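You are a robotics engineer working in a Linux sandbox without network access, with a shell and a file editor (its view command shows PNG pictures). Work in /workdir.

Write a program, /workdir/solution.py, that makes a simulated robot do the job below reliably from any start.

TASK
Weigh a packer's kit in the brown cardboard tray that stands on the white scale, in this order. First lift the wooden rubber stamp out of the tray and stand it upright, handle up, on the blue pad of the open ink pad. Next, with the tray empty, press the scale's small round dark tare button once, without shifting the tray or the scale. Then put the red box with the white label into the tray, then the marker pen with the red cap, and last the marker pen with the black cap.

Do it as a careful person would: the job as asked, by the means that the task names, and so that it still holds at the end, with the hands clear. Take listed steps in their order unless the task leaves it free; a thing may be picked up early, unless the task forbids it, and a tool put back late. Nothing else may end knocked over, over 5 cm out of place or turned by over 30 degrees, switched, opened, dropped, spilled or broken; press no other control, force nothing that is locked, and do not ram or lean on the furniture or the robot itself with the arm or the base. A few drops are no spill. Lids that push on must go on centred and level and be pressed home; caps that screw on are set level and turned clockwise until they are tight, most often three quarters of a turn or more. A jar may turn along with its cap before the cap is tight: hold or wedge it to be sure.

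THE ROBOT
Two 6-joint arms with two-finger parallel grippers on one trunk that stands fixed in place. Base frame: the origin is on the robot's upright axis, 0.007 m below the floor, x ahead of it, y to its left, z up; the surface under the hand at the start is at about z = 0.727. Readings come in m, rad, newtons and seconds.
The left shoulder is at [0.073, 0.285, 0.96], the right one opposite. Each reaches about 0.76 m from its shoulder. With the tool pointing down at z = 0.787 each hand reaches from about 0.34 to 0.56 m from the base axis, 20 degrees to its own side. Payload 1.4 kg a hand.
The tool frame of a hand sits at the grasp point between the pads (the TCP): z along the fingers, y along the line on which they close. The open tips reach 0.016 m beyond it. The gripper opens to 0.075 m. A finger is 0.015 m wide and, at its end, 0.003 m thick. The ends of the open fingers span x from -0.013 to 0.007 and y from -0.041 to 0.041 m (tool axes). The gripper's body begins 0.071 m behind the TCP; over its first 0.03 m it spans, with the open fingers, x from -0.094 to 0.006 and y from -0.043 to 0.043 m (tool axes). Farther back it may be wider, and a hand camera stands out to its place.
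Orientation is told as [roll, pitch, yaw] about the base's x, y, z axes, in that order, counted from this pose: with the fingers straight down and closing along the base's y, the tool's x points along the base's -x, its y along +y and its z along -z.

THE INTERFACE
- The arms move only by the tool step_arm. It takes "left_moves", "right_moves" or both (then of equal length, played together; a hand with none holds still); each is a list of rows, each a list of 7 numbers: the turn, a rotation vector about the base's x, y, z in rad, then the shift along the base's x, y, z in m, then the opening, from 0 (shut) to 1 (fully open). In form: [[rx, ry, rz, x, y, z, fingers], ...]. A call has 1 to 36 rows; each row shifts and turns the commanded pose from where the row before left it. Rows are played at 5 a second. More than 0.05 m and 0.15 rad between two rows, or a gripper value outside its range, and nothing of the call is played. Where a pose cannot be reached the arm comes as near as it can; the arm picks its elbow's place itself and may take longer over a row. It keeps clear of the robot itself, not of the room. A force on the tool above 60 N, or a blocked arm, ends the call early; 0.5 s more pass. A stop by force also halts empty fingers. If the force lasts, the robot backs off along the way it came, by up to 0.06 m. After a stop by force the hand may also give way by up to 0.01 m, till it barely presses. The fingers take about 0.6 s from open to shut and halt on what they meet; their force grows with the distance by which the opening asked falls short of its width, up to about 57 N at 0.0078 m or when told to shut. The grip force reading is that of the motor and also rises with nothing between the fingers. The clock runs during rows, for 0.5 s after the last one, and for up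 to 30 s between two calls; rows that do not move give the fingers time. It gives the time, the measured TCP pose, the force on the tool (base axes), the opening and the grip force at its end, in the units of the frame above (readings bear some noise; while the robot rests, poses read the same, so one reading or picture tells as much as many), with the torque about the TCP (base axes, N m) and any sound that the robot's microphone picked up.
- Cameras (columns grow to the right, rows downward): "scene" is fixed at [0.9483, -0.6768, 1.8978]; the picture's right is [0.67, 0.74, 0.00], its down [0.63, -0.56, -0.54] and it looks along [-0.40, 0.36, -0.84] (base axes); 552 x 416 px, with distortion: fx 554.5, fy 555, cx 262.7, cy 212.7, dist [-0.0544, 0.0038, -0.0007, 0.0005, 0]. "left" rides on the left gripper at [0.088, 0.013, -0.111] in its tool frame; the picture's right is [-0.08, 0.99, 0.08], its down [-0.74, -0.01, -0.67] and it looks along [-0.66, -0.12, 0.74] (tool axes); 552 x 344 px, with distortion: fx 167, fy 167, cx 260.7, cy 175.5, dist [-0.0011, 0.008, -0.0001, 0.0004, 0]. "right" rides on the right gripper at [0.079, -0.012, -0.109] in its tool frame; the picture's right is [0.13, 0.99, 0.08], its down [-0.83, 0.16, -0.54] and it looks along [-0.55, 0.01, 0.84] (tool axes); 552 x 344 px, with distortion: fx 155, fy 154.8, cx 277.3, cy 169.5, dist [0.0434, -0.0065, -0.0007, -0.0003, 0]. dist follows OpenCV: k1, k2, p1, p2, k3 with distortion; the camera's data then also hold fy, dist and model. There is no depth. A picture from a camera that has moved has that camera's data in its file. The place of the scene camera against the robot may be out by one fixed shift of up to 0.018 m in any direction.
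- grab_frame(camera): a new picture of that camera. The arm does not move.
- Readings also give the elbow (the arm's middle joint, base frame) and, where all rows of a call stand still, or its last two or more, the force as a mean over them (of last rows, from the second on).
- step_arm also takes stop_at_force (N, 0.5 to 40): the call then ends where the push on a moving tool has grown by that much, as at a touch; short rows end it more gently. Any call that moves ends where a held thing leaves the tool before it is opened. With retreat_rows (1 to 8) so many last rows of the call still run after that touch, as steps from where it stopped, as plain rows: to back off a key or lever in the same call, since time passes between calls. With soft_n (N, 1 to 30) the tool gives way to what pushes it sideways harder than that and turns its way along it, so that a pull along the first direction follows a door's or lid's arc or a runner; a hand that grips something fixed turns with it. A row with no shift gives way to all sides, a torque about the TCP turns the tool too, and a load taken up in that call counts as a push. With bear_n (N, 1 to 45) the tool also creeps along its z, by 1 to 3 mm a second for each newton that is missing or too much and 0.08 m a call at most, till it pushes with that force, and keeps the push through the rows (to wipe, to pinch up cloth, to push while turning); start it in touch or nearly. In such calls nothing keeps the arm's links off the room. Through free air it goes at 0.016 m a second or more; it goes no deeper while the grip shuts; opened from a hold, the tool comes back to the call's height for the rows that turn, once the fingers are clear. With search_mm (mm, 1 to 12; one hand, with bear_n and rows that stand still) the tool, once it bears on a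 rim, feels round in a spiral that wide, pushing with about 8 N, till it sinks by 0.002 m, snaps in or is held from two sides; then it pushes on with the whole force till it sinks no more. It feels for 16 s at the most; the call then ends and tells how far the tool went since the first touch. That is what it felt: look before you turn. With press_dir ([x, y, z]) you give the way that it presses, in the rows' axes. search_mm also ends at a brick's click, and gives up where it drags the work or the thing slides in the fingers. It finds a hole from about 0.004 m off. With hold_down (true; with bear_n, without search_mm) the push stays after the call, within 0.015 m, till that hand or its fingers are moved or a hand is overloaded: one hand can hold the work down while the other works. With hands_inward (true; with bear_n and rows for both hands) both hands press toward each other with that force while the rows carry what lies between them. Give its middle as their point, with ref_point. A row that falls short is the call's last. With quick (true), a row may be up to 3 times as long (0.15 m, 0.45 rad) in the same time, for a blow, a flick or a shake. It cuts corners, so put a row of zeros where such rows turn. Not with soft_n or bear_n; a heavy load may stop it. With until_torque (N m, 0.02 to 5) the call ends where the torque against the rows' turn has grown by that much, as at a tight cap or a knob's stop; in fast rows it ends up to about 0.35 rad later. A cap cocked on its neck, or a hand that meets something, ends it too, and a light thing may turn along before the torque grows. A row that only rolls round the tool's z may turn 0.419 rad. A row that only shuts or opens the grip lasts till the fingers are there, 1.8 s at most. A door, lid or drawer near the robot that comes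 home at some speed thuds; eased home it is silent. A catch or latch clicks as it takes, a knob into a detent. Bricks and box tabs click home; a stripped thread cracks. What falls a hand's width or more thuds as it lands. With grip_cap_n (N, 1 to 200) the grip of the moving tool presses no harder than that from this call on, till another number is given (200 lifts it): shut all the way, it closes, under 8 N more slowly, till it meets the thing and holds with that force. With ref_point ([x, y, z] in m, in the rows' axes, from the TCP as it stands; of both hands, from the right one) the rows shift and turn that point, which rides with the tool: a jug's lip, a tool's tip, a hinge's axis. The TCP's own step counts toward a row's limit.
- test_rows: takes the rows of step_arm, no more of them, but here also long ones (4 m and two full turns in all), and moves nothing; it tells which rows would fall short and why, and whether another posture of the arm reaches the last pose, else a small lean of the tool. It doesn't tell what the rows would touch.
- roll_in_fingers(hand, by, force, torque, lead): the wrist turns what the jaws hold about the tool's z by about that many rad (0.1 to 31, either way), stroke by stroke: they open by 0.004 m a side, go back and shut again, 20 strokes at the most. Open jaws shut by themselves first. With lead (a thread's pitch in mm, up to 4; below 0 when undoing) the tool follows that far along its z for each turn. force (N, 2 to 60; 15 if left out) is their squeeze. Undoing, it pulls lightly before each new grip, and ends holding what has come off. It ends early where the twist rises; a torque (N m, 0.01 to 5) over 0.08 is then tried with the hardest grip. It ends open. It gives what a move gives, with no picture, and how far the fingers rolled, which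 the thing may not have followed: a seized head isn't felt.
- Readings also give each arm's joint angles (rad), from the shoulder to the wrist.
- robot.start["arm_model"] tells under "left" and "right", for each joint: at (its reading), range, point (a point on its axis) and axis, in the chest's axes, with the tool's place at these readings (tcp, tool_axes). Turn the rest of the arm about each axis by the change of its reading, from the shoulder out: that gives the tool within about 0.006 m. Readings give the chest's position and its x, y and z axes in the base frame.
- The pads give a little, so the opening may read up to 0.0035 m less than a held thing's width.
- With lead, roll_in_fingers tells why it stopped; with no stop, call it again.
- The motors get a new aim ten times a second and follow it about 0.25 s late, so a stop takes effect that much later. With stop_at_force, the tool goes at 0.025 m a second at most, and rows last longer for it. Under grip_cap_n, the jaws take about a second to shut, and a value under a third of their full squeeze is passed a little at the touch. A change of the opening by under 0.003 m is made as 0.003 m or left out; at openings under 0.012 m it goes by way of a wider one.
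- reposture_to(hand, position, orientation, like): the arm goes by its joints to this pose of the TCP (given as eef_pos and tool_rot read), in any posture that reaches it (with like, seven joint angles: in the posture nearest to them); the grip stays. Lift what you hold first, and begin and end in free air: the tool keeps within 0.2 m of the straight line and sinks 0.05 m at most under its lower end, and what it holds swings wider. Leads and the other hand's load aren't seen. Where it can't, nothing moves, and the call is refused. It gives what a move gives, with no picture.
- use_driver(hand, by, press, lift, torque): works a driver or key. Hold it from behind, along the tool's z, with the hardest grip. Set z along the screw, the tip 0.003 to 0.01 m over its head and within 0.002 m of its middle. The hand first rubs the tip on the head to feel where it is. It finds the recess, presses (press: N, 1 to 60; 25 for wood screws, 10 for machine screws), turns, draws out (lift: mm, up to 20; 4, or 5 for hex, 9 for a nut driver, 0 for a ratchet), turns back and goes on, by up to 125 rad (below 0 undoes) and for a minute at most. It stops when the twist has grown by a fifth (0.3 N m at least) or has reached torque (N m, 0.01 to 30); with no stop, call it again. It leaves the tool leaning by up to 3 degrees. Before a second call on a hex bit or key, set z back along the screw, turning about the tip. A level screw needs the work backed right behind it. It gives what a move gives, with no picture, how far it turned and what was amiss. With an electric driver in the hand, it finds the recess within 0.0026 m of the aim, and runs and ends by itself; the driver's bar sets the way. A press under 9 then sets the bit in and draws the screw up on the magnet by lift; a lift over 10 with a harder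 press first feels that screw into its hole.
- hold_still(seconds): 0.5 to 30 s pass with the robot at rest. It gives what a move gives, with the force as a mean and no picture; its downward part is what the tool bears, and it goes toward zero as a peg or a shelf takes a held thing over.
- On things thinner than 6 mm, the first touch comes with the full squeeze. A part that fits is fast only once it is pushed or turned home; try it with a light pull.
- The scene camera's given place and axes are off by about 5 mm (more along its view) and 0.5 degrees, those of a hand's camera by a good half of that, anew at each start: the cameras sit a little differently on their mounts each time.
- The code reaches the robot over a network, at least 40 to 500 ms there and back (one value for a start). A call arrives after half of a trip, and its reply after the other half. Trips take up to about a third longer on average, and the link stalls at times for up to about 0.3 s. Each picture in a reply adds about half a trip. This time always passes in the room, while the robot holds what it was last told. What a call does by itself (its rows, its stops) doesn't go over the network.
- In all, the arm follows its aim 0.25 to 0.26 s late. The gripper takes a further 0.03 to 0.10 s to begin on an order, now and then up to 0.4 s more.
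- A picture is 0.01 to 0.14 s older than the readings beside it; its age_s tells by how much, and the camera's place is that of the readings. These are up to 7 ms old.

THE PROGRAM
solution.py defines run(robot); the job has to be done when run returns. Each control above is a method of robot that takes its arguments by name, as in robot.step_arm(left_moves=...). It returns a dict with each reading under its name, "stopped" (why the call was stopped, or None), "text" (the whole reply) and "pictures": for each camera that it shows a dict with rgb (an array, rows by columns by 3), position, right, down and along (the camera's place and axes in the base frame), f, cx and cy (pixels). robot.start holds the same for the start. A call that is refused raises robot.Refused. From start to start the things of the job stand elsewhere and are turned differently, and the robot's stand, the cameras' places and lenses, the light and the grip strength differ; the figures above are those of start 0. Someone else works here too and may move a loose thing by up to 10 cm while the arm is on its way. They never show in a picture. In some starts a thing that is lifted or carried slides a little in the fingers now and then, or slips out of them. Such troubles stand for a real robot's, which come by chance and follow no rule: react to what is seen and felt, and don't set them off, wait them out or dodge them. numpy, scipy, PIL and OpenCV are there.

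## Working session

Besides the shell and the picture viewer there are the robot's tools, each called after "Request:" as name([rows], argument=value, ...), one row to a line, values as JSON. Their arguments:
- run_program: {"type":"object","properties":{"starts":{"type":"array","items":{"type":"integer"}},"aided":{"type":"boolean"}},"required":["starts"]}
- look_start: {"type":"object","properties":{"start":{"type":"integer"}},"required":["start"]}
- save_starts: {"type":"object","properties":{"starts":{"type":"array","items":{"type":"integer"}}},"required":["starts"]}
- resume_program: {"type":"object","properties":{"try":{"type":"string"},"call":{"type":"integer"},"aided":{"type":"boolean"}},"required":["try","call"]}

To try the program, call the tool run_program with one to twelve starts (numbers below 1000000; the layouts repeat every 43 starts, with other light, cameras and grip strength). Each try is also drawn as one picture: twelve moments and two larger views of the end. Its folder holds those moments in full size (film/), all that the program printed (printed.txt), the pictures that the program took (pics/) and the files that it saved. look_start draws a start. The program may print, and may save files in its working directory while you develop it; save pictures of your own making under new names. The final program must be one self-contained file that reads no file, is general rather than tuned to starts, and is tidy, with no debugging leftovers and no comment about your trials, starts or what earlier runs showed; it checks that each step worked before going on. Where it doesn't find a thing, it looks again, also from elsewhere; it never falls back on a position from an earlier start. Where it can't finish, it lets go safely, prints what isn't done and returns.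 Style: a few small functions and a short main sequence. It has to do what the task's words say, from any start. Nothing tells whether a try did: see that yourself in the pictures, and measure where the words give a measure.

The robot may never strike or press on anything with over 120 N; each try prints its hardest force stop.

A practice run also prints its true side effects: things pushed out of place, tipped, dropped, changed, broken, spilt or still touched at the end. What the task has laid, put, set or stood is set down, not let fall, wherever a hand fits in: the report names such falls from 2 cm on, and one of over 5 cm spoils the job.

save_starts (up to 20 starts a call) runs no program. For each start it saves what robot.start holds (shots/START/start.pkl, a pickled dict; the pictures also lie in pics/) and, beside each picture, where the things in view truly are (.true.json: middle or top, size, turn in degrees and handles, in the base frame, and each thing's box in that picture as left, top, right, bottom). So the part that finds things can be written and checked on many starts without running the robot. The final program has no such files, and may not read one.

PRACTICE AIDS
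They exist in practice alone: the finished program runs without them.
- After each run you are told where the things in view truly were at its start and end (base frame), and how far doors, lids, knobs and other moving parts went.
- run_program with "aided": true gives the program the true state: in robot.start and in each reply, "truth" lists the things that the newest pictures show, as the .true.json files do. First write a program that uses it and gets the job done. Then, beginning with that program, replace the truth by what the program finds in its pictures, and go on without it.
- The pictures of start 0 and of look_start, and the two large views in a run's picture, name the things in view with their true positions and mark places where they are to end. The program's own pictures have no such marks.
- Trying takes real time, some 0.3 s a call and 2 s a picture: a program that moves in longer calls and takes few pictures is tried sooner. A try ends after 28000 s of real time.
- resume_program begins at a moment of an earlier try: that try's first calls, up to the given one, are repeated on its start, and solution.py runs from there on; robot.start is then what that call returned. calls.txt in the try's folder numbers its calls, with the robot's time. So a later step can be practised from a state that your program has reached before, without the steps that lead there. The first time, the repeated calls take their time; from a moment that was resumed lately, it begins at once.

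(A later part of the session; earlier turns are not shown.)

```bash
cd /workdir && cat src/d_find.py src/e_kin.py src/f_hand.py
```

```text
def displaced(things, groups, twists):
    """The things after each group has moved by its twist, and each group's motion."""
    moved, motions = dict(things), []
    for (names, frame, _), twist in zip(groups, twists.reshape(-1, 6)):
        motions.append(frame @ twisted(np.eye(4), twist) @ inverse(frame))
        moved.update({name: motions[-1] @ moved[name] for name in names})
    return moved, motions


def fit(view, things, groups, reaches, start=()):
    """Move groups of things until their borders match the picture, searching so many pixels wide in each round.

    Each group is (names, frame, spread): how far, in degrees and millimetres along the frame's
    axes, it may plausibly have moved. The last groups begin with the motions in start.
    """
    stiffness = np.ravel([np.multiply(spread, [np.pi / 180] * 3 + [1e-3] * 3) for *_, spread in groups]) ** -2
    start = [np.eye(4)] * (len(groups) - len(start)) + list(start)
    twists = np.ravel([twist_between(np.eye(4), inverse(frame) @ motion @ frame)
                       for (_, frame, _), motion in zip(groups, start)])
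    members = [name for name in things if any(name in names for names, *_ in groups)]
    for reach in reaches:
        moved, rows = displaced(things, groups, twists)[0], []
        for name in members:
            points, gain, miss, weight = edge_misses(view, name, moved, reach)
            slopes = [np.hstack([np.cross(points - frame[:3, 3], gain) @ frame[:3, :3], gain @ frame[:3, :3]])
                      * (name in names) for names, frame, _ in groups]
            rows.append((np.hstack(slopes), miss, weight))
        slope, miss, weight = (np.concatenate(column) for column in zip(*rows))
        step = np.zeros(len(twists))
        for _ in range(5):
            weighted = slope.T * weight / (1 + (4 * (miss - slope @ step) / reach) ** 2)
            step = np.linalg.solve(weighted @ slope + np.diag(stiffness), weighted @ miss - stiffness * twists)
        twists += step
    return displaced(things, groups, twists)


def ramp(value, zero, one):
    return np.clip((value - zero) / (one - zero), 0, 1)


def presence(view, name, things):
    """From 0 to 1: whether a thing should make a difference to the picture, and its colours show there."""
    points = core(name, things[name])
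    points = points[view.shows(view.project(points))]
    if not len(points):
        return 0.0
    (depth, colour), (other_depth, other_colour) = (
        first_hits(view.eye, unit(points - view.eye), group) for group in ({name: things[name]}, without(things, name)))
    colour *= (depth < other_depth) & (colour != other_colour)
    hues = hue(view.colours(view.project(points)[None])[0])
    wrong = np.sum((hues - hue(PALETTE[colour])) ** 2, 1)
    worst = max((np.percentile(wrong[colour == index], 15)  # glare may bleach most of a part
                 for index in range(1, len(PALETTE)) if np.sum(colour == index) > 8), default=0)
    return ramp(np.mean(colour > 0), 0.1, 0.35) * ramp(worst, 0.3, 0.12)


def agreement(view, name, things):
    """The share of a thing's borders that the picture bears out; low if it is mostly hidden."""
    shown, whole = (visible_edges(view, name, group)[-1] for group in (things, {name: things[name]}))
    _, _, miss, weight = edge_misses(view, name, things, 3)
    share = np.sum(weight * (abs(miss) < 1.3)) / max(shown.sum(), 0.45 * whole.sum(), 1)
    return share * len(shown) / (len(shown) + 4) * (presence(view, name, things) if name in TO_CARRY else 1)


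def likeness(colours):
    """For each named colour, a map from 0 to 1 of how much the balanced pixels look like it."""
    (warm, yellow), light = np.moveaxis(hue(colours), -1, 0), np.log(colours.mean(-1) + 0.02)
    neutral = ramp(np.maximum(abs(warm), abs(yellow - 0.05)), 0.3, 0.15)
    brown = ramp(warm, 0.08, 0.16) * ramp(warm, 0.65, 0.5) * ramp(yellow, 0.15, 0.27)
    near_brown = cv2.GaussianBlur(brown, None, 6)
    above_brown = light - cv2.GaussianBlur(light * brown, None, 6) / (near_brown + 1e-3)
    bright = np.maximum(ramp(light + 2 * yellow, -0.1, 0.4), ramp(near_brown, 0.1, 0.2) * ramp(above_brown, 0.2, 0.6))
    dark = neutral * (1 - bright) * ramp(light, -0.25, -0.65)
    return {"white": neutral * bright, "dark": dark, "inky": dark,
            "red": ramp(warm, 0.35, 0.6) * ramp(yellow, 0.5, 0.3),
            "blue": ramp(yellow, -0.15, -0.3) * ramp(warm, 0, -0.15),
            "brown": brown,
            "wood": brown * ramp(above_brown, -0.1, 0.2),
            "shaded wood": brown * ramp(above_brown, 0.2, -0.1)}


def search(view, name, start, others, reach, turns, cell=0.0025):
    """Slide and turn a thing level about a starting pose; gives the best match's score and pose."""
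    middle = start[:3, 3]
    corners = carried(start, np.vstack([part.points for part in SHAPES[name]])) - view.eye
    shadow = corners * ((middle - view.eye)[2] / np.minimum(corners[:, 2:], -0.01)) + view.eye
    size = min(np.linalg.norm(shadow - middle, axis=1).max() + 0.02, 0.2)
    ground, patch = level_grid(middle, reach + size, cell), level_grid(middle, size, cell)
    pixels, rays = view.project(ground), (ground - view.eye).reshape(-1, 3)
    unhidden = first_hits(view.eye, unit(rays), others)[0] * unit(rays)[:, 2] < corners[:, 2].max() + 0.002
    seen = view.shows(pixels) & unhidden.reshape(ground.shape[:2])
    evidence = {colour: np.float32((like - 0.4) * seen) for colour, like in likeness(view.colours(pixels)).items()}
    rays, best = unit(patch - view.eye).reshape(-1, 3), (-1.0, start)
    for angle in turns:
        pose = twisted(start, np.array([0, 0, np.radians(angle), 0, 0, 0]))
        drawing = first_hits(view.eye, rays, {name: pose})[1].reshape(patch.shape[:2])
        scores, weights = [], []
        for colour in np.unique(drawing[drawing > 0]):
            inside = np.float32(drawing == colour)
            rim = cv2.dilate(inside, np.ones((7, 7))) - inside
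            kernel = inside / inside.sum() - rim / max(rim.sum(), 1)
            scores.append(cv2.matchTemplate(evidence[COLOUR_NAMES[colour]], kernel, cv2.TM_CCORR))
            weights.append(inside.sum() ** 0.25)
        if scores:
            score = np.average(scores, axis=0, weights=weights)
            _, top, _, cells = cv2.minMaxLoc(score)
            if top > best[0]:
                best = top, shift(*(np.array(cells) - (len(score) - 1) / 2) * cell) @ pose
    return best


# ---------------------------------------------------------------- the arm's geometry


class Linkage:
    """One arm: a swivel, three pitch joints in an upright plane, a side joint and a roll."""

    def __init__(self, model, chest):
        points, at = np.array(model["point"]) + chest, model["at"]
        tool = pose_of(np.array(model["tcp"]) + chest, np.array(model["tool_axes"]).T)
        self.origin = np.append(points[0, :2], points[1, 2])
        self.shoulder = np.linalg.norm(points[1] - self.origin)
        wrist = points[6] + tool[:3, 2] * ((points[5] - points[6]) @ tool[:3, 2])
        self.wrist = carried(inverse(tool), wrist)
        links = np.diff([points[1], points[3], points[4], wrist], axis=0)
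        self.lengths = np.linalg.norm(links, axis=1)
        self.crook = at[3] - np.arccos(unit(links[0]) @ unit(links[1]))
        self.limits = np.delete(model["range"], 2, axis=0)  # the third joint is rigid

    def posture(self, tools):
        """For each tool pose: its four attitude angles, the room (rad) to the joints' ends, and the joints."""
        across, fingers = tools[..., :3, 1], tools[..., :3, 2]
        wrist = tools[..., :3, 3] + tools[..., :3, :3] @ self.wrist - self.origin
        outward = unit(wrist * [1, 1, 0])
        normal = np.cross(UP, outward)
        swivel = np.arctan2(outward[..., 1], outward[..., 0])
        pitch = np.arctan2(np.sum(fingers * outward, -1), -fingers[..., 2])
        side = np.arcsin(np.sum(fingers * normal, -1).clip(-1, 1))
        roll = np.arctan2(-np.sum(tools[..., :3, 0] * normal, -1), np.sum(across * normal, -1))
        upper, fore, last = self.lengths
        far = np.sum(wrist * outward, -1) - self.shoulder - last * np.sin(pitch)
        high = wrist[..., 2] + last * np.cos(pitch)
        stretch = (far ** 2 + high ** 2 - upper ** 2 - fore ** 2) / (2 * upper * fore)
        bend = np.arccos(stretch.clip(-1, 1))
        lean = np.arctan2(far, high) - np.arctan2(fore * np.sin(bend), upper + fore * np.cos(bend))
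        elbow = bend + self.crook
        joints = np.stack([swivel, lean, elbow, np.pi - pitch - lean - elbow, np.pi / 2 + side, roll], -1)
        room = np.minimum(joints - self.limits[:, 0], self.limits[:, 1] - joints).min(-1)
        room = np.min([room, 1.5 * (0.995 - stretch), 1.9 - abs(swivel), 1.3 - abs(side), 3 * (far - 0.1)], axis=0)
        return np.stack([swivel, pitch, side, roll], -1), room, joints


def attitude(swivel, pitch, side, roll):
    return turn("ZYX", (swivel, -pitch, side)) @ turn("z", roll) @ FINGERS_DOWN


# ---------------------------------------------------------------- moving a hand

FULL_GAP = 0.075
PLAY = np.radians([0.17, 0.65, 0.25, 0.12, 0.2, 0.17])  # how far each joint trails its command
LEANS = np.array([turn("xy", lean) for lean in sorted(product(range(-14, 15, 2), repeat=2), key=np.linalg.norm)])
TOUCH = 7.0  # newtons upward that the joints' friction does not explain
LIGHT_GRIP = 0.75  # newtons of grip force that empty fingers do not show


class Trouble(Exception):
    """A step did not go as it should."""


class Unseen(Trouble):
    """A thing does not show where it was expected."""

    def __init__(self, name):
        super().__init__(f"the hand's camera does not show the {name}")
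        self.name = name


class Hand:
    """One hand. Its true pose is the motors' reading plus an error that its camera measures."""

    def __init__(self, robot, side):
        self.robot, self.side = robot, side
        self.arm = Linkage(robot.start["arm_model"][side], robot.start["chest position"])
        self.error, self.wound, self.opening = np.zeros(6), np.zeros(6), 1.0
        self.load = {}  # what it holds, with its pose in tool axes
        self.held_gap, self.heard = 0.0, ""
        self.read(robot.start)
        self.mount = self.given_mount = inverse(self.motors) @ View(robot.start["pictures"][side]).pose

    def read(self, reply):
        keys = "eef_pos", "tool_rot", "finger_gap", "grip_force", "force", "wrist_torque"
        position, angles, self.gap, self.squeeze, self.force, self.torque = (reply[f"{self.side}_{k}"] for k in keys)
        self.motors = shift(*position) @ turn("xyz", np.degrees(angles)) @ FINGERS_DOWN
        self.heard += str(reply.get("heard") or "")

    @property
    def pose(self):
        return twisted(self.motors, self.error)

    def posture(self, tools):
        return self.arm.posture(twisted(tools, -self.error))

    def within_reach(self, pose):
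        """The pose, leant about the TCP as little as the arm's reach demands."""
        leant = LEANS @ pose
        leant[:, :3, 3] = pose[:3, 3]
        return leant[np.argmax(np.minimum(self.posture(leant)[1], 0.04))]

    def path(self, start, end):
        """Poses along a straight line, turning the way that keeps the wrist within its range."""
        ends = np.array([start, end])
        ends = np.hstack([ends[:, :3, 3], np.degrees(self.arm.posture(ends)[0])])
        span = abs(ends[1] - ends[0])
        count = int(max(np.linalg.norm(span[:3]) / 0.02, span[3:].sum() / 6)) + 2
        return [self.within_reach(shift(*point[:3]) @ attitude(*point[3:])) for point in np.linspace(*ends, count)]

    def parts(self):
        """All that rides with the hand, in base axes."""
        local = {"finger +": shift(y=self.gap / 2), "finger -": shift(y=-self.gap / 2), "palm": np.eye(4), **self.load}
        return {name: self.pose @ pose for name, pose in local.items()}

    def take_up_play(self, motors, twist):
        """Lengthen a step by what friction swallows in the joints that it reverses."""
        joints = self.arm.posture(np.array([motors, *(twisted(motors, 1e-4 * nudge) for nudge in np.eye(6))]))[2]
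        gearing = (joints[1:] - joints[0]).T / 1e-4
        change = gearing @ twist
        extra = np.clip(np.sign(change) * PLAY - self.wound, -2 * abs(change), 2 * abs(change))
        self.wound = np.clip(self.wound + change + extra, -PLAY, PLAY)
        return twist + np.linalg.pinv(gearing, 1e-3) @ extra

    def play(self, twists, **options):
        """Play small steps and come to rest."""
        rows, motors = [], self.motors
        for twist in np.array([*twists, np.zeros(6)]):
            row = self.take_up_play(motors, twist)
            row /= max(np.linalg.norm(row[:3]) / 0.149, np.linalg.norm(row[3:]) / 0.049, 1)
            rows.append([*row.tolist(), self.opening])
            motors = twisted(motors, twist)
        for first in range(0, len(rows), 36):
            reply = self.robot.step_arm(**{f"{self.side}_moves": rows[first:first + 36]}, **options)
            self.read(reply)
            if reply["stopped"] or self.load and self.is_losing_load():
                raise Trouble(reply["stopped"] or "the load is slipping out of the fingers")
            if any("out of reach" in key for key in reply):
                break

    def follow(self, poses):
        self.play([twist_between(a, b) for a, b in zip([self.pose, *poses], poses)])

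    def step(self, twist, **options):
        count = int(max(np.linalg.norm(twist[:3]) / 0.07, np.linalg.norm(twist[3:]) / 0.01)) + 1
        self.play([np.divide(twist, count)] * count, **options)

    def creep(self, goal, tolerance=0.0015, leeway=0.0015, lag=np.inf):
        """Close in on a pose, within a tolerance sideways and a leeway in height.

        False if something stops the hand from below: it is felt, or the hand lags so far behind its steps.
        """
        aim = self.motors[2, 3]
        for _ in range(9):
            miss = twist_between(self.pose, self.within_reach(goal))
            if np.linalg.norm(miss[:5] * (0.06, 0.06, 0.06, 1, 1)) < tolerance and abs(miss[5]) < leeway:
                break
            if miss[5] < 0 and (self.force[2] > TOUCH or self.motors[2, 3] > aim + lag):
                return False
            miss[5] = max(miss[5], min(0.6 * miss[5], -4 * leeway))
            self.step(miss)
            aim += miss[5]
        return True

    def touch_down(self, steps=7):
        """Lower the hand in small steps until it stops following, as it does once it rests on something."""
        aim = self.motors[2, 3]
        for _ in range(steps):
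            if self.motors[2, 3] > aim + 0.0035 or self.force[2] > TOUCH:
                break
            self.step((0, 0, 0, 0, 0, -0.0025))
            aim -= 0.0025

    def set_fingers(self, gap, sink=0.0, **options):
        self.opening = min(gap / FULL_GAP, 1.0)
        self.play([(0, 0, 0, 0, 0, -sink / 4)] * 4, **options)
        self.wait_for_fingers()

    def wait_for_fingers(self):
        for _ in range(10):
            gap = self.gap
            self.read(self.robot.hold_still(seconds=0.5))
            if abs(self.gap - gap) < 0.0005:
                break

    def is_gripping(self):
        squeezes = []
        for _ in range(4):
            self.wait_for_fingers()
            squeezes.append(self.squeeze)
        self.held_gap = self.gap
        return self.gap > 0.008 and np.mean(squeezes) > LIGHT_GRIP

    def is_losing_load(self):
        return self.gap < self.held_gap - 0.006 or self.squeeze < LIGHT_GRIP and not self.is_gripping()
```

```bash
cd /workdir && cat src/g_bench.py src/h_plan.py
```

```text
# ---------------------------------------------------------------- keeping track of the things

# How far a fit may move things: degrees about x, y, z and millimetres along them.
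CAMERA = (3, 3, 4, 12, 12, 12)
SCENE = (0.5, 0.5, 4, 12, 12, 12)
LENS = (0.17, 0.17, 0.17, 2.5, 2.5, 2.5)
STILL = (0.01, 0.01, 2, 3, 3, 0.01)
SLID = (0.01, 0.01, 10, 20, 20, 0.01)
LOOSE = (10, 10, 10, 20, 20, 15)
GRIPPED = (3, 15, 3, 10, 1.5, 10)

# The poses in which a thing can rest on a level surface, the usual one first.
RESTS = {"tray": [shift(z=0.018)], "scale": [shift(z=0.018)], "ink pad": [shift(z=0.014)],
         "box": [shift(z=0.0175), shift(z=0.0175) @ turn("y", 180),
                 shift(z=0.035) @ turn("y", 90), shift(z=0.035) @ turn("y", -90)],
         "red pen": [shift(z=0.009)], "black pen": [shift(z=0.009)],
         "stamp": [shift(z=0.039), shift(z=0.015) @ turn("x", 88), shift(z=0.023) @ turn("y", 106)]}
TRAY_FLOOR = 0.004
SEEN, CLEARLY_SEEN = 0.45, 0.8  # share of a thing's borders that must show for it to count as seen


def level_frame(pose):
    return shift(*pose[:3, 3])


def firm(things):
    """The things that do not roll aside."""
    return {name: pose for name, pose in things.items() if "pen" not in name}


def has_room(name, pose, things):
    return name not in TO_CARRY or clearance(core(name, shift(z=0.004) @ pose), without(firm(things), name)) > 0


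def locate(view, name, start, others, reach):
    rough = search(view, name, start, others, reach, range(0, 360, 15), 0.004)[1]
    return search(view, name, rough, others, 0.02, range(0, 360, 10))[1]


def surface_under(spot, things, table):
    """The point on which a thing would come to lie at a spot."""
    sky = np.append(spot[:2], table + 1)
    rays = unit(level_grid(-UP, 0.005, 0.005).reshape(-1, 3))
    return sky - UP * min(np.median(first_hits(sky, rays, firm(things))[0]), 1)


def settled(name, pose, things, table):
    """The pose in which a thing comes to rest if it is let go, and does not tumble."""
    rest = max(RESTS[name], key=lambda rest: rest[2, :3] @ pose[2, :3])
    (a, b), (c, d) = (pose @ inverse(rest))[:2, :2]
    return shift(*surface_under(pose[:3, 3], things, table)) @ turn("z", np.degrees(np.arctan2(c - b, a + d))) @ rest


def comb(view, name, things, others, table):
    """Search patch by patch round a thing's last place, on whatever surface is there; gives the best poses."""
    spots = [surface_under(spot, without(things, name), table)
             for spot in level_grid(things[name][:3, 3], 0.06, 0.03).reshape(-1, 3)]
    found = [search(view, name, shift(*spot) @ rest, others, 0.018, range(0, 360, 12), 0.003)
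             for spot, rest in product(spots, RESTS[name])]
    return [pose for _, pose in sorted(found, key=lambda match: -match[0]) if has_room(name, pose, things)][:8]


def rolled_apart(things, name):
    """Where the pens lie after the black one was let go on the red one: side by side, either way round."""
    red, black = things.get("red pen"), things.get("black pen")
    if name != "black pen" or np.linalg.norm((black - red)[:2, 3]) > 0.03:
        return []
    aside = 0.0095 * np.cross(UP, black[:3, 0])
    return [{name: shift(*offset) @ black, "red pen": pose_of(black[:3, 3] - offset, red[:3, :3])}
            for offset in (aside, -aside)]


def refit_load(view, hand, name, things):
    """Where a held thing is, allowing that it may have slid or swung in the fingers."""
    believed, group = hand.parts()[name], [([name], hand.pose, GRIPPED)]
    steady = fit(view, {**things, name: believed}, group, (4, 3, 2))[0]
    choices = [(SEEN, believed), (agreement(view, name, steady) + 0.05, steady[name]),
               (agreement(view, name, things), things[name])]
    doubtful = max(score for score, _ in choices) < 0.65
    for swing, slide in product(range(-80, 81, 20), (0, -0.012, 0.012)) if doubtful else ():
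        guess = hand.pose @ turn("y", swing) @ shift(slide, 0, 0.003) @ hand.load[name]
        moved = fit(view, {**things, name: guess}, group, (16, 10, 6, 4, 3, 2))[0]
        if clearance(carried(hand.pose, hand_skin(0)), {name: moved[name]}) < -0.002:  # still between the fingers
            choices.append((agreement(view, name, moved) - 0.1, moved[name]))
    return max(choices, key=lambda choice: choice[0])[1]


class Bench:
    """The robot's hands and what it believes about the things in front of it."""

    def __init__(self, robot):
        self.robot = robot
        self.hands = [Hand(robot, side) for side in ("left", "right")]
        self.active = self.hands[0]
        self.table = 0.72  # only fixes the scale of the first picture; the hands measure their height over it
        self.known_top = None  # the borders of that part of the table which is known to be there
        self.things, self.handled = {}, set()
        self.tried_grasps, self.last_release = [], np.eye(4)

    def obstacles(self, hand, name=None):
        return {**without(self.things, name), "table": shift(z=self.table - 0.005),
                "trunk": shift(*(self.robot.start["chest position"] + hand.error[3:]))}

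    def view(self, hand=None):
        camera = hand.side if hand else "scene"
        view = View(self.robot.grab_frame(camera=camera)["pictures"][camera])
        if hand:
            hand.motors = view.pose @ inverse(hand.given_mount)
            view.pose = hand.pose @ hand.mount
        middle = view.eye + view.pose[:3, 2] * (self.table - view.eye[2]) / min(view.pose[2, 2], -0.7)
        if self.things:
            middle[:2] = np.mean([pose[:2, 3] for pose in self.things.values()], 0)
        view.balance(np.array([*middle[:2], self.table]), {**self.things, **(hand.parts() if hand else {})})
        return view, middle

    def survey(self):
        """Find all things afresh with the scene camera; gives the names of those in doubt."""
        self.things = things = {}
        view, middle = self.view()
        for name in ("tray", "ink pad", "box", "red pen", "black pen"):
            things[name] = locate(view, name, shift(0.45, middle[1], self.table) @ RESTS[name][0], things, 0.6)
            things = fit(view, things, [([name], level_frame(things[name]), SLID)], (4, 3, 2))[0]
        tray = things["tray"]
        things = max((fit(view, {**things, "scale": tray @ turn("z", yaw)}, [(["scale"], tray, SLID)], (4, 3, 2))[0]
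                      for yaw in (0, 180)), key=lambda guess: agreement(view, "scale", guess))
        along_view = pose_of(tray[:3, 3], Rotation.align_vectors([unit(tray[:3, 3] - view.eye)], [UP])[0].as_matrix())
        groups = [([name], level_frame(pose), SLID) for name, pose in things.items()]
        things, motions = fit(view, things, groups + [(list(things), along_view, (0.01,) * 5 + (50,))], (3, 2, 2))
        self.table += motions[-1][2, 3]
        self.known_top = ConvexHull([pose[:2, 3] for pose in things.values()]).equations
        self.things = {**things, "stamp": things["tray"] @ shift(z=TRAY_FLOOR) @ RESTS["stamp"][0]}
        return [name for name in things if agreement(view, name, self.things) < 0.5]

    def match(self, view, hand, name, guess, offset):
        """Fit the camera to a picture and then each thing a little, from a guess at both.

        Gives the fit's merit, each thing's agreement, the things as the camera would have them,
        and the motion of the whole room that stands for the camera's error.
        """
        things = {**self.things, **guess}
        everything = {**things, **(hand.parts() if hand else {})}
        groups = [([held], hand.pose, GRIPPED) for held in hand.load] if hand else []
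        groups += [(list(things), level_frame(hand.pose if hand else things["tray"]), CAMERA if hand else SCENE)]
        rough = fit(view, everything, groups, (20, 12, 8) if hand else (8,), [offset])[1]
        raised = carried(shift(z=0.006) @ things[name], skin(name))
        leaning = name in self.handled and clearance(raised, without(things, name)) < 0.005
        spreads = {**dict.fromkeys(things, STILL), name: LOOSE if leaning and hand else SLID}
        groups = [([other], level_frame(things[other]), spread) for other, spread in spreads.items()] + groups
        moved, (*_, motion) = fit(view, everything, groups, (10, 6, 4, 3, 2, 2) if hand else (5, 3, 2, 2), rough)
        scores = {other: agreement(view, other, moved) for other in moved}
        scores["tray"] += 0.4 * max(scores["scale"] - scores["tray"], 0)  # the scale vouches for its tray
        scores[name] *= has_room(name, moved[name], {other: moved[other] for other in things})
        scores[name] *= 1 if is_near(moved[name], motion @ self.things[name], 0.025, 25) else 0.8
        merit = sum(np.square(list(scores.values()))) + scores[name] - np.sum((motion[:2, 2] / 0.2) ** 2)
        return merit, {**scores, **dict.fromkeys(guess, scores[name])}, moved, motion

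    def adopt_best(self, view, hand, name, guesses, offsets):
        """Try guesses until one fits well, and take over what the best shows; gives the thing's agreement."""
        results = []
        for guess, offset in product(guesses, offsets):
            results.append(self.match(view, hand, name, guess, offset))
            if results[-1][1][name] > CLEARLY_SEEN:
                break
        _, scores, moved, motion = max(results, key=lambda result: result[0])
        seen = {other: inverse(motion) @ moved[other] for other in self.things if scores[other] > SEEN}
        if hand:
            hand.load = {held: inverse(hand.pose) @ refit_load(view, hand, held, moved) for held in hand.load}
            if hand.gap > FULL_GAP - 0.002:
                lens = fit(view, moved, [(list(hand.parts()), view.pose, LENS)], (8, 5, 3, 2, 2))[1][0]
                hand.mount = inverse(lens @ hand.pose) @ view.pose
        if seen:
            self.things.update(seen)
            view.pose = inverse(motion) @ view.pose
        if hand:
            hand.error = twist_between(hand.motors, view.pose @ inverse(hand.mount))
        return scores[name]

    def look(self, hand, name, reach=0.13):
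        """Update the things from a new picture (no hand: the scene's); True if it shows the named one."""
        view, was = self.view(hand)[0], self.things[name]
        offsets = [shift(x, y) for x, y in ((0, 0), (0.018, 0), (-0.018, 0), (0, 0.018), (0, -0.018))]
        score = self.adopt_best(view, hand, name, [{}, *rolled_apart(self.things, name)], offsets)
        others = {**without(self.things, name), **(hand.parts() if hand else {})}
        if score < (SEEN if name in ("tray", "scale") else CLEARLY_SEEN):
            rests = RESTS[name] if name in self.handled else RESTS[name][:1]
            found = [locate(view, name, shift(*was[:2, 3], self.table) @ rest, others, reach) for rest in rests]
            if score < SEEN and name in TO_CARRY:
                found += comb(view, name, self.things, others, self.table)
            score = self.adopt_best(view, hand, name, [{}, *({name: pose} for pose in found)], offsets[:1])
        return score > SEEN

    def see(self, hand, name):
        if not self.look(hand, name):
            raise Unseen(name)


# ---------------------------------------------------------------- choosing grips, places and ways

HOVER = 0.06
STROKE = 0.05
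DETOUR = 4  # the cost of setting a thing down on the way


def grips(name):
    """The ways to hold a thing, each as (cost, tool pose in the thing's axes)."""
    if name == "stamp":
        return [(abs(pitch) / 30 + 3 * (depth < 0),
                 shift(z=0.0235) @ turn("ZY", (yaw, pitch)) @ FINGERS_DOWN @ shift(max(depth, 0), 0, depth))
                for yaw, pitch, depth in product(range(0, 360, 15), range(-120, 121, 10), (0.004, -0.005))]
    if name == "box":
        return [(abs(pitch) / 15, turn("YZ", (face, yaw)) @ shift(z=height - 0.013) @ on_tips(pitch))
                for face, height in ((0, 0.0175), (180, 0.0175), (90, 0.03), (-90, 0.03))
                for yaw, pitch in product((90, -90), range(-25, 36, 5))]
    depths = {side: min((8 - 11 * abs(np.sin(np.radians(side)))) / np.cos(np.radians(side)), 7) / 1000
              for side in range(-36, 37, 6)}  # the table stops the lower finger
    return [(abs(pitch) / 20 + abs(side / 16) ** 3 + abs(along) / 20,
             shift(x=along / 1000) @ turn("ZX", (yaw, side)) @ shift(z=-depths[side]) @ on_tips(pitch))
            for along, yaw, side, pitch in product((0, -20, 20, -40, 40, -55, 55), (0, 180), depths,
                                                   (-30, -20, -10, 0, 10, 20, 30, 35, 40, 44))]


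def on_tips(pitch):
    """The hand pitched toward its camera side, with the lowest corner of its tips at height zero."""
    return turn("y", -pitch) @ FINGERS_DOWN @ shift(-0.007 * np.sign(pitch), 0, -0.016)


def rakes(bench, name, way):
    """The ways to set shut fingertips behind a pen, with room for a stroke one way along its y."""
    points, others, choices = hand_skin(0), without(bench.things, name), []
    for yaw, side, pitch in product(range(0, 360, 10), (40, -40, 48, -48, 54, -54, 58, -58), range(-10, 31, 10)):
        pose = shift(0, -way * 0.023, 0.002) @ turn("ZX", (yaw, side)) @ on_tips(pitch)
        if clearance(carried(pose, points), {name: np.eye(4)}) > -0.002:
            choices += [((abs(along) + abs(side)) / 20, shift(x=along / 1000) @ pose) for along in range(-54, 55, 27)]
    drawn = bench.things[name] @ shift(y=way * STROKE)
    return [(cost, pose) for cost, pose in choices if clearance(carried(drawn @ pose, points), others) > 0.005]


def viewpoints(bench, name):
    """Tool poses, as (cost, pose), from which a hand's camera looks down on a thing."""
    middle, points = bench.things[name][:3, 3], core(name, bench.things[name])
    stances = np.array([turn("ZXY", angles) @ FINGERS_DOWN
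                        for angles in product(range(-120, 121, 30), range(-45, 46, 15), range(-45, 16, 15))])
    choices = []
    for eye in level_grid(middle + 0.24 * UP, 0.16, 0.04).reshape(-1, 3):
        depth = first_hits(eye, unit(points - eye), without(bench.things, name))[0]
        hidden = np.mean(depth < np.linalg.norm(points - eye, axis=1))
        x, y, z = (unit(middle - eye) @ stances[:, :3, :3]).T
        off_centre = (np.arctan2(x, z) / 0.25 + 1) ** 2 + (np.arcsin(y) / 0.7) ** 2
        choices += [(8 * hidden + 10 * np.linalg.norm((eye - middle)[:2]) + 2 * off,
                     shift(*eye) @ stance @ shift(*-bench.active.mount[:3, 3]))
                    for off, stance in zip(off_centre, stances) if off < 1]
    return choices


def strain(hand, tools):
    """How awkward each tool pose is; infinite where it, or the way up from it, is out of reach."""
    angles, room, _ = hand.posture(np.stack([tools, shift(z=HOVER) @ tools]))
    room = room.min(0)
    return np.where(room > 0.03, 0.3 / (abs(room) + 0.05), np.inf) + angles[0] ** 2 @ (0.5, 0.5, 1, 0.1)


def options(hand, costs, tools, points, obstacles, margin=0.0009):
    """The tool poses that are in reach and leave the points clear, as (cost, index), cheapest first."""
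    costs = np.add(costs, strain(hand, tools))
    for index in np.argsort(costs)[:np.isfinite(costs).sum()]:
        if clearance(carried(tools[index], points), obstacles) > margin:
            yield costs[index], index


def best_pose(bench, name, choices, gap, margin):
    """The hand and the pose, of several (cost, pose) at a thing, that go together best."""
    costs, tools = (np.array(column) for column in zip(*choices))
    points = hand_skin(gap)
    offers = [(*next(options(hand, costs, tools, points, bench.obstacles(hand, name), margin), (np.inf, 0)), hand)
              for hand in bench.hands]
    cost, index, hand = min(offers, key=lambda offer: offer[0])
    if np.isinf(cost):
        raise Trouble(f"no hand reaches the {name}")
    return hand, tools[index]


OPEN_GAP = {"stamp": FULL_GAP, "box": FULL_GAP, "red pen": 0.042, "black pen": 0.042}
NARROW_GAP = {"stamp": 0.048, "box": FULL_GAP, "red pen": 0.028, "black pen": 0.028}
RELEASE_GAP = {"stamp": 0.055, "box": FULL_GAP, "red pen": 0.023, "black pen": 0.023}


def best_release(bench, hand, name, hold, places):
    """The cost and the tool pose of the best way to set a held thing on one of the places."""
    if not places:
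        return np.inf, None
    tools = np.array([pose for _, pose in places]) @ hold
    turning = np.linalg.norm(tools[:, :3, :3] - hand.pose[:3, :3], axis=(1, 2)) * bool(hand.load)
    cost, index = next(options(hand, [cost for cost, _ in places] + turning, tools, hand_skin(RELEASE_GAP[name]),
                               bench.obstacles(hand, name)), (np.inf, 0))
    return cost, tools[index]


def best_grip(bench, name, places):
    """The hand and hold that best serve to pick a thing up for one of the places, if there are any."""
    costs, holds = (np.array(column) for column in zip(*grips(name)))
    tools = bench.things[name] @ holds
    for tried in bench.tried_grasps:  # a second attempt should differ from the first
        costs = costs + np.exp(-np.sum(((tools - tried) * (2, 2, 2, 50)) ** 2, axis=(1, 2)))
    least, best = np.inf, None
    for hand in bench.hands:
        for cost, index in options(hand, costs, tools, hand_skin(NARROW_GAP[name]), bench.obstacles(hand, name)):
            if cost > least:
                break
            cost += best_release(bench, hand, name, holds[index], places)[0]
            if cost < least:
                least, best = cost, (hand, holds[index])
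    return best


def route(bench, hand, goal):
    """The lowest way up, across and down to a pose that stays in reach and clear of all things."""
    points = np.vstack([hand_skin(hand.gap), *(carried(hold, skin(name)) for name, hold in hand.load.items())])
    obstacles = bench.obstacles(hand)
    trunk = {"trunk": shift(x=-0.012) @ obstacles.pop("trunk")}
    for rise, drop in sorted(product(np.arange(0, 0.21, 0.025), repeat=2), key=sum):
        first, last = shift(z=rise) @ hand.pose, shift(z=drop) @ goal
        across = hand.path(first, last)
        if hand.posture(across[1:])[1].min() > 0 and all(
                clearance(carried(pose, points), obstacles) > 0.009 + 0.012 * (0 < index < len(across) - 1)
                and clearance(carried(pose, points), trunk) > 0 for index, pose in enumerate(across)):
            return [*hand.path(hand.pose, first), *across, *hand.path(last, goal)]
    raise Trouble(f"there is no clear way for the {hand.side} hand")


def places_on_pad(bench, name):
    """The stamp upright on the blue pad, about lengthwise."""
    return [(abs(askew) / 15, bench.things["ink pad"] @ shift(z=0.003) @ turn("z", yaw + askew) @ RESTS[name][0])
            for yaw, askew in product((0, 180), range(-20, 21, 5))]


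def places_by_wall(bench, name):
    """The box lengthwise in the tray, a finger's thickness from one wall."""
    return [(abs(tilt) / 3 + (15 - aside) / 3,
             bench.things["tray"] @ shift(0, side * aside / 1000, TRAY_FLOOR + 0.002 + abs(tilt) * 0.0006)
             @ turn("XZ", (tilt, yaw)) @ rest)
            for side, yaw, aside, tilt in product((1, -1), (90, -90), (15, 12, 9), (0, -5, 5, -10, 10))
            for rest in RESTS[name]]


def places_beside_box(bench, name):
    """A pen lengthwise in the lane between the box and the tray's wall, the lower the better."""
    floor = bench.things["tray"] @ shift(z=TRAY_FLOOR) @ RESTS[name][0]
    box = carried(inverse(floor) @ bench.things["box"], skin("box"))[:, 1]
    lane = np.clip((box.max() + 0.0615 if box.mean() < 0 else box.min() - 0.0615) / 2, -0.046, 0.046)
    places = [((height / 12) ** 2 + abs(aside) / 5 + abs(tilt) / 6,
               floor @ shift(0, lane + aside / 1000, height / 1000) @ turn("y", tilt))
              for height, aside, tilt in product(range(6, 40, 3), (0, -3, 3), (0, -8, 8, -16, 16))]
    return [(cost + abs(roll) / 10, pose @ turn("ZX", (yaw, roll))) for cost, pose in places
            if clearance(carried(pose, skin(name)), without(bench.things, name)) > 0
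            for yaw, roll in product((0, 180), (0, -12, 12, -24, 24))]


def places_on_table(bench, name):
    """Free spots among the things, from where a thing can be taken again with a better grip."""
    now, tray = {**bench.things, **bench.active.parts()}[name][:3, 3], bench.things["tray"][:3, 3]
    spots = level_grid(np.append(now[:2], bench.table + 0.003), 0.4, 0.03).reshape(-1, 3)
    spots = spots[(spots[:, :2] @ bench.known_top[:, :2].T + bench.known_top[:, 2]).max(1) < 0.01]
    spots = spots[np.linalg.norm(spots[:, :2] - bench.last_release[:2, 3], axis=1) > 0.06]
    stands = np.array([shift(*spot) @ turn("z", yaw) for spot, yaw in product(spots, range(0, 360, 30))])
    tools = stands[:, None] @ [turn("z", yaw) @ on_tips(0) for yaw in (0, 90, 180, 270)]
    costs = np.min([np.sort(strain(hand, tools))[:, 1] + 5 * np.linalg.norm(tray - hand.arm.origin)
                    for hand in bench.hands], 0) + 5 * np.linalg.norm(stands[:, :3, 3] - now, axis=1)
    places = [(DETOUR + cost + 12 * (rest is not RESTS[name][0]), stand @ rest)
              for cost, stand in zip(costs, stands) if np.isfinite(cost) for rest in RESTS[name]]
    # What has to stay on its side is best laid with its top away from the tray, where the hand has room.
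    return [(cost - 6 * pose[1, 2] * np.sign(pose[1, 3] - tray[1]), pose) for cost, pose in places
            if clearance(carried(pose, skin(name)), without(bench.things, name)) > 0.03]
```

```bash
cd /workdir && cat src/i_job.py; cat dev/tail.py; cat dev/tr.sh; cat dev/rel.py
```

```text
# ---------------------------------------------------------------- the steps of the job

GOALS = {"stamp": (places_on_pad, "ink pad"), "box": (places_by_wall, "tray"),
         "red pen": (places_beside_box, "tray"), "black pen": (places_beside_box, "tray")}
SQUEEZE = {"stamp": 25, "box": 1.5, "red pen": 20, "black pen": 20}  # newtons; the box is a light carton
WIDTH = {"stamp": 0.03, "red pen": 0.017, "black pen": 0.017}
BUTTON = shift(-0.056, 0.112, 0.002)
TRIES = 7


def park(bench, *hands):
    for hand in hands:
        rest = shift(0.29, 0.46 if hand.side == "left" else -0.46, bench.table + 0.25) @ FINGERS_DOWN
        if np.linalg.norm((rest - hand.pose)[:3, 3]) > 0.05:
            hand.follow(route(bench, hand, rest))


def travel(bench, hand, goal):
    park(bench, *(other for other in bench.hands if other is not hand))
    bench.active = hand
    if not hand.load and hand.opening < 1:
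        hand.set_fingers(FULL_GAP, grip_cap_n=200)
    hand.follow(route(bench, hand, goal))
    hand.creep(goal, 0.01, 0.015)


def look_from_above(bench, name):
    hand, pose = best_pose(bench, name, viewpoints(bench, name), FULL_GAP, 0.015)
    travel(bench, hand, pose)
    return bench.look(hand, name, 0.2)


def find(bench, name):
    """Look for a thing from the working hand, from above, and with all cameras while the hands are away."""
    if bench.look(bench.active, name):
        return
    with suppress(Trouble):
        if look_from_above(bench, name):
            return
    park(bench, *bench.hands)
    if not any(bench.look(camera, name, 0.5) for camera in (None, *bench.hands)):
        if "pen" not in name or not has_arrived(bench, name):
            raise Trouble(f"the {name} is not to be seen")
        print(f"The {name} was let go inside the tray and shows nowhere else, so it lies hidden there.")


def take_stock(bench):
    if bench.survey():
        park(bench, *bench.hands)
        for name in bench.survey():
            find(bench, name)
    for hand in bench.hands:
        bench.look(hand, "tray")


def point_at(bench, name, choices, margin):
    """Bring shut fingertips to the best of several (cost, pose in a thing's axes); gives the hand."""
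    hand, tool = best_pose(bench, name, [(cost, bench.things[name] @ pose) for cost, pose in choices], 0, margin)
    pose = inverse(bench.things[name]) @ tool
    travel(bench, hand, shift(z=HOVER + 0.015) @ tool)
    bench.see(hand, name)
    if not is_near(bench.things[name] @ pose, tool, 0.03, 15):
        raise Trouble(f"the {name} has moved")
    hand.set_fingers(0, grip_cap_n=10)
    hand.creep(shift(z=0.02) @ bench.things[name] @ pose, 0.003, 0.005)
    bench.look(hand, name)
    hand.creep(bench.things[name] @ pose)
    return hand


def rake_in(bench, name):
    """Reach over a pen that lies too far off for a grip, and draw it nearer."""
    pen = bench.things[name]
    way = min((1, -1), key=lambda way: min(np.linalg.norm(carried(pen, (0, way * 0.05, 0)) - hand.arm.origin)
                                           for hand in bench.hands))
    hand = point_at(bench, name, rakes(bench, name, way), 0.008)
    hand.touch_down()
    hand.step((0, 0, 0, *(way * STROKE * pen[:3, 1])))


def hover_over(bench, name):
    """Bring the best hand over a thing, choosing again if the thing turns out to lie elsewhere."""
    for _ in range(4):
        planned = bench.things[name]
        grip = best_grip(bench, name, GOALS[name][0](bench, name) + places_on_table(bench, name))
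        if not grip:
            if "pen" in name and planned[2, 3] < bench.table + 0.015:
                rake_in(bench, name)
            raise Trouble(f"no hand could take the {name} where it lay")
        hand, hold = grip
        bench.tried_grasps.append(planned @ hold)
        travel(bench, hand, shift(z=HOVER + 0.02) @ planned @ hold)
        bench.see(hand, name)
        if is_near(bench.things[name], planned, 0.022, 12) and np.isfinite(strain(hand, bench.things[name] @ hold)):
            return hand, hold
    raise Trouble(f"the {name} does not stay in place")


def straddle(hand, grasp):
    """The box barely fits: lower one finger beside it, lean on it, then bring the other one down."""
    tips = {side: shift(0, side * FULL_GAP / 2, 0.016) for side in (1, -1)}
    tilts = {side: grasp @ tip @ turn("x", side * 11) @ inverse(tip) for side, tip in tips.items()}
    side = max(tilts, key=lambda side: min(hand.posture(tilts[side])[1], 0.3))
    tilted, outward = tilts[side], side * grasp[:3, 1]
    for aside, height, leeway in ((0.011, 0.025, 0.005), (0.011, 0.005, 0.002), (-0.006, 0.005, 0.002)):
        hand.creep(shift(*(aside * outward + height * UP)) @ tilted, 0.003, leeway)
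    return shift(*(-0.009 * outward)) @ grasp


def close_gently(hand, width):
    """The jaws shut in steps: ask for so little that one step lands lightly on the box and none follows."""
    for go in range(10):
        hand.set_fingers(width + 0.0005 - 0.00004 * go ** 2, grip_cap_n=SQUEEZE["box"])
        if hand.is_gripping() and hand.gap < width + 0.0002:
            hand.opening = (hand.gap + 0.0003) / FULL_GAP
            return
        hand.set_fingers(width + 0.005)
    raise Trouble("the fingers missed the box")


def close_firmly(hand, name, sink):
    hand.set_fingers(0, sink, grip_cap_n=SQUEEZE[name])
    if abs(hand.gap - WIDTH[name]) > 0.005:
        raise Trouble(f"the fingers missed the {name}")


def line_up(bench, name):
    """Bring open fingers just over a thing and take a last look; gives the hand and its pose for the grasp."""
    hand, hold = hover_over(bench, name)
    grasp, others = bench.things[name] @ hold, without(bench.things, name)
    gaps = [gap for gap in np.linspace(NARROW_GAP[name], OPEN_GAP[name], 5)
            if clearance(carried(grasp, hand_skin(gap)), others) > 0.003]
    hand.opening = max(gaps, default=NARROW_GAP[name]) / FULL_GAP
    hand.creep(shift(z=0.035) @ grasp, 0.004, 0.005)
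    bench.see(hand, name)
    grasp = hand.within_reach(bench.things[name] @ hold)
    if (abs(twist_between(hand.pose, grasp)) > (0.25, 0.25, 0.25, 0.012, 0.012, 0.06)).any():
        raise Trouble(f"the {name} has moved")
    return hand, grasp


def pick(bench, name):
    hand, grasp = line_up(bench, name)
    sink = max(bench.table + 0.001 - carried(grasp, hand_skin(hand.gap))[:, 2].min(), 0)
    bench.handled.add(name)
    hand.creep(straddle(hand, grasp) if name == "box" else shift(z=sink) @ grasp, 0.002)
    if (hand.pose - grasp)[2, 3] > sink + 0.007:
        raise Trouble(f"the fingers did not get down round the {name}")
    if "pen" in name or name == "stamp" and bench.things[name][2, 2] < 0.6:
        hand.touch_down()  # what is round and lies flat has to be taken below its middle
    if name == "box":
        close_gently(hand, 0.07 if abs(bench.things[name][2, 2]) > 0.7 else 0.035)
    else:
        close_firmly(hand, name, sink)
    hand.error[5] += max((grasp - hand.pose)[2, 3] - 0.002, 0)  # what was felt counts for more than what was seen
    hand.load, hand.held_gap = {name: inverse(hand.pose) @ bench.things.pop(name)}, hand.gap
    hand.load[name][1, 3] = 0
    hand.step((0, 0, 0, 0, 0, 0.035))
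    return hand


def let_go(bench, hand, gap):
    for name, hold in hand.load.items():
        bench.things[name] = settled(name, hand.pose @ hold, bench.things, bench.table)
    hand.load = {}
    hand.set_fingers(gap)
    start = hand.pose
    for height in (0.012, 0.03, HOVER):
        hand.creep(shift(z=height) @ start, 0.008, 0.008)


def lower_into_tray(hand, goal):
    """The tray slides under a push: where load or finger catches on its rim, lift and shift away from that side."""
    for _ in range(2):
        torque = hand.torque
        if hand.creep(goal, 0.002, lag=0.012) or (hand.pose - goal)[2, 3] < 0.004:
            return
        goal = shift(*0.004 * unit(np.cross(np.subtract(hand.torque, torque), UP))) @ goal
        hand.creep(shift(z=0.02) @ goal, 0.002, 0.004)
    hand.creep(goal, 0.002, lag=0.02)


def put(bench, hand, places, support=None):
    """Set the held thing down, looking again at it and at its place on the way down."""
    name, = hand.load

    def release_pose():
        cost, tool = best_release(bench, hand, name, inverse(hand.load[name]), places(bench, name))
        if np.isinf(cost):
            raise Trouble(f"the {name} cannot be set down as it is held")
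        return tool

    goal, seen = release_pose(), not support
    for height in (HOVER + 0.01, 0.054, 0.034, 0.015):
        if height > HOVER or np.linalg.norm(twist_between(hand.pose, goal)[:5] * (0.1, 0.1, 0.1, 1, 1)) > 0.03:
            travel(bench, hand, shift(z=HOVER + 0.01) @ goal)
        if height < HOVER:
            hand.creep(shift(z=height) @ goal, 0.002, 0.004)
        seen |= bench.look(hand, support or "tray")
        if not seen:
            raise Unseen(support)
        goal = bench.last_release = release_pose()
    if support == "tray":
        lower_into_tray(hand, goal)
    elif hand.creep(goal, 0.002):
        hand.touch_down()
    if (hand.pose - goal)[2, 3] > 0.018:
        raise Trouble(f"something keeps the {name} from coming down")
    let_go(bench, hand, RELEASE_GAP[name])


def free_hand(bench):
    """Set down on the table whatever the working hand still holds, and lift the hand clear."""
    hand = bench.active
    for _ in range(3):
        if not (hand.is_gripping() and hand.load):
            break
        spots = places_on_table(bench, *hand.load)
        try:
            return put(bench, hand, lambda *_: spots)
        except Trouble as trouble:
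            print(f"Setting down: {trouble}.")
    else:
        hand.touch_down(80)
    let_go(bench, hand, hand.gap + 0.015)


@contextmanager
def attempt(bench):
    """After a miss or a slip, get ready for another go: free the hand and find what has got lost."""
    try:
        yield
    except Trouble as trouble:
        print(f"Another go is needed: {trouble}.")
        free_hand(bench)
        if isinstance(trouble, Unseen):
            find(bench, trouble.name)


def has_arrived(bench, name):
    local = inverse(bench.things[GOALS[name][1]]) @ bench.things[name]
    extent = abs(carried(local, skin(name))).max(0)
    if name == "stamp":
        return local[2, 2] > 0.98 and (extent < (0.05, 0.031, 0.088)).all()
    outermost = abs(local[:2, 3]) if extent[2] < 0.04 else extent[:2]  # what lies below the rim cannot stick out
    return (outermost < (0.078, 0.068)).all() and 0 < local[2, 3] < 0.052


def bring(bench, name):
    """Take a thing to its place and see that it is there, trying again after a miss or a slip."""
    for _ in range(TRIES):
        with attempt(bench):
            put(bench, pick(bench, name), *GOALS[name])
        find(bench, name)
        if has_arrived(bench, name):
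            return
    raise Trouble(f"the {name} has not got to the {GOALS[name][1]}")


def press_tare(bench):
    """Press the button with shut fingers, a little deeper at each step, until it clicks."""
    choices = [(abs(pitch) / 15 + abs(side) / 8, BUTTON @ shift(z=0.005) @ turn("ZX", (yaw, side)) @ on_tips(pitch))
               for yaw, side, pitch in product(range(0, 360, 15), (0, -10, 10, -20, 20), (0, 10, 20, 30))]
    for hand in bench.hands:
        hand.heard = ""
    for _ in range(TRIES):
        with attempt(bench):
            hand = point_at(bench, "scale", choices, 0.015)
            for _ in range(16):
                if "click" not in hand.heard and hand.force[2] < 2 * TOUCH:
                    hand.step((0, 0, 0, 0, 0, -0.002))
            hand.creep(shift(z=HOVER) @ hand.pose, 0.01, 0.01)
        if any("click" in hand.heard for hand in bench.hands):
            return
    raise Trouble("the tare button did not click")


def check_all(bench):
    """With the hands clear, see that each thing is still in its place."""
    for name in GOALS:
        park(bench, *bench.hands)
        if bench.look(None, name) and not has_arrived(bench, name):
            if look_from_above(bench, name) and not has_arrived(bench, name):
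                bring(bench, name)


def run(robot):
    bench = Bench(robot)
    steps = {"find the things": lambda: take_stock(bench),
             "stand the stamp on the ink pad": lambda: bring(bench, "stamp"),
             "press the tare button": lambda: press_tare(bench),
             "put the box into the tray": lambda: bring(bench, "box"),
             "put the red pen into the tray": lambda: bring(bench, "red pen"),
             "put the black pen into the tray": lambda: bring(bench, "black pen"),
             "check the result": lambda: check_all(bench)}
    try:
        for label in list(steps):
            steps[label]()
            del steps[label]
    except (Trouble, robot.Refused) as trouble:
        print(f"Giving up: {trouble}")
        with suppress(Trouble, robot.Refused):
            free_hand(bench)
    with suppress(Trouble, robot.Refused):
        park(bench, *bench.hands)
    print("Not done: " + "; ".join(steps) if steps else "Done.")


# ======== development only
import copy, pickle, time, traceback, warnings; warnings.simplefilter("ignore", UserWarning)
np.set_printoptions(suppress=True, precision=3, linewidth=200)
def _tw(t): return '['+' '.join('%.1f'%v for v in np.multiply(t,[57.3]*3+[1000]*3))+']'
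def _ps(p): return '(%.0f %.0f %.0f|%.0f %.0f %.0f)'%(*(p[:3,3]*1000),*Rotation.from_matrix(p[:3,:3]).as_euler('ZYX',degrees=True))
class _Rec:
    def __init__(s,robot): s.robot=robot; s.start=robot.start; s.log=[('start',None,robot.start)]; s.Refused=robot.Refused; s.n=0; s.t=0
    def __getattr__(s,k):
        def f(**a):
            r=getattr(s.robot,k)(**a); s.log.append((k,a,r)); s.n+=1; s.t=r.get('time_s',s.t)
            odd={k:v for k,v in r.items() if k=='heard' or 'reach' in k or (k=='stopped' and v)}
            if odd: print('   !',s.n,str(odd)[:260])
            return r
        return f
def _spy():
    g=globals()
    def wrap(owner,name,after):
        f=getattr(owner,name) if owner else g[name]
        def w(*a,**k):
            r=f(*a,**k); after(r,*a,**k); return r
        setattr(owner,name,w) if owner else g.update({name:w})
    M=[]; B=[]
    wrap(Bench,'match',lambda r,b,view,hand,name,*a:M.append((r,copy.copy(view))))
    def ab(r,*a):
        best=max(M,key=lambda m:m[0][0]); B.append((*best,'%d/%d'%([m is best for m in M].index(True),len(M)))); M.clear()
    wrap(Bench,'adopt_best',ab)
    def lk(r,b,hand,name,*a,**k):
        best,view,_=B[-1]
        print(b.robot.n,'look',hand and hand.side,name,r,*[x[2] for x in B],' '.join('%s%.2f'%(k[:3],v) for k,v in best[1].items() if v>0.1 and k[:3]!='fin'),_ps(b.things[name]),hand and 'err'+_tw(hand.error),*[_ps(p) for p in (hand.load.values() if hand else ())])
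        if '_SHOW' in g: g['_SHOW'](b.robot.n,view,best[2])
        B.clear()
    wrap(Bench,'look',lk)
    wrap(Hand,'creep',lambda r,h,goal,tol=.0015,lee=.0015,lag=0:(not r and lag and print('STALL',h.robot.n,_tw(twist_between(h.pose,goal)),h.torque,h.force[2])) or (lee<.0016 or np.linalg.norm(twist_between(h.pose,goal)[3:])>tol+lee) and print(h.robot.n,'  crept',_tw(twist_between(h.pose,goal)),'F',h.force))
    wrap(Hand,'set_fingers',lambda r,h,*a,**k:print(h.robot.n,'  fingers',h.gap,h.robot.log[-1][2][h.side+'_grip_force'],'F',h.force,'t',h.robot.t))
    wrap(None,'best_grip',lambda r,b,n,p:print(b.robot.n,'PLAN',n,r and (r[0].side,_ps(r[1]),np.degrees(r[0].posture(b.things[n]@r[1])[0]).round())))
    wrap(Bench,'survey',lambda r,b,*a:print('survey',r,b.table,{n:_ps(p) for n,p in b.things.items()}))
_spy(); _run=run
def run(robot):
    rec=_Rec(robot); t0=time.process_time()
    if '_SHOW' not in globals():
        import builtins; F=open('trace.txt','w',buffering=1)
        def pr(*a):
            builtins.print(*a,file=F)
            if isinstance(a[0],str) and not a[0].startswith(('survey','   !')): builtins.print(' '.join(map(str,a))[-300:])
        globals()['print']=pr
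    try: _run(rec)
    except Exception: print(traceback.format_exc())
    finally:
        print('calls',rec.n,'robot time',rec.t,'cpu %.0f'%(time.process_time()-t0))
        if '_SHOW' not in globals(): pickle.dump(rec.log,open('log.pkl','wb'))
#!/bin/bash
# tr.sh run from to : trace lines by call number
awk -v a=$2 -v b=$3 '{ if ($1+0>0) n=$1+0; if (n>=a && n<=b) print }' /workdir/runs/$1/trace.txt | cut -c1-${4:-170}
import pickle,glob,numpy as np,sys
for d in sorted(sum([glob.glob('/workdir/runs/'+a) for a in sys.argv[1:]],[])):
    L=[l[:3] for l in pickle.load(open(d+'/log.pkl','rb'))]; out=[]
    for i,(k,a,r) in enumerate(L):
        for h in ('left','right'):
            if a and h+'_moves' in a and i>3 and h+'_grip_force' in L[i-1][2] and L[i-1][0]=='step_arm' and h+'_moves' in L[i-1][1]:
                p=L[i-1][2]
                if a[h+'_moves'][0][6]>L[i-1][1][h+'_moves'][0][6] and p[h+'_finger_gap']>0.008 and not np.any(np.array(a[h+'_moves'])[:,:6]):
                    j=i-1
                    while L[j][0]=='step_arm': j-=1
                    jump=(np.array(r[h+'_eef_pos'])-p[h+'_eef_pos'])*1000
                    g=p[h+'_finger_gap']; n='box' if g>.06 else 'sta' if g>.025 else 'pen'
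                    if n!='sta': out.append('%s%d/%.0f,%.0f'%(n[0],i-1-j,np.hypot(*jump[:2]),-jump[2]+.01))
    print(d[14:].replace('_start',':'),*out,end=' | ')
```

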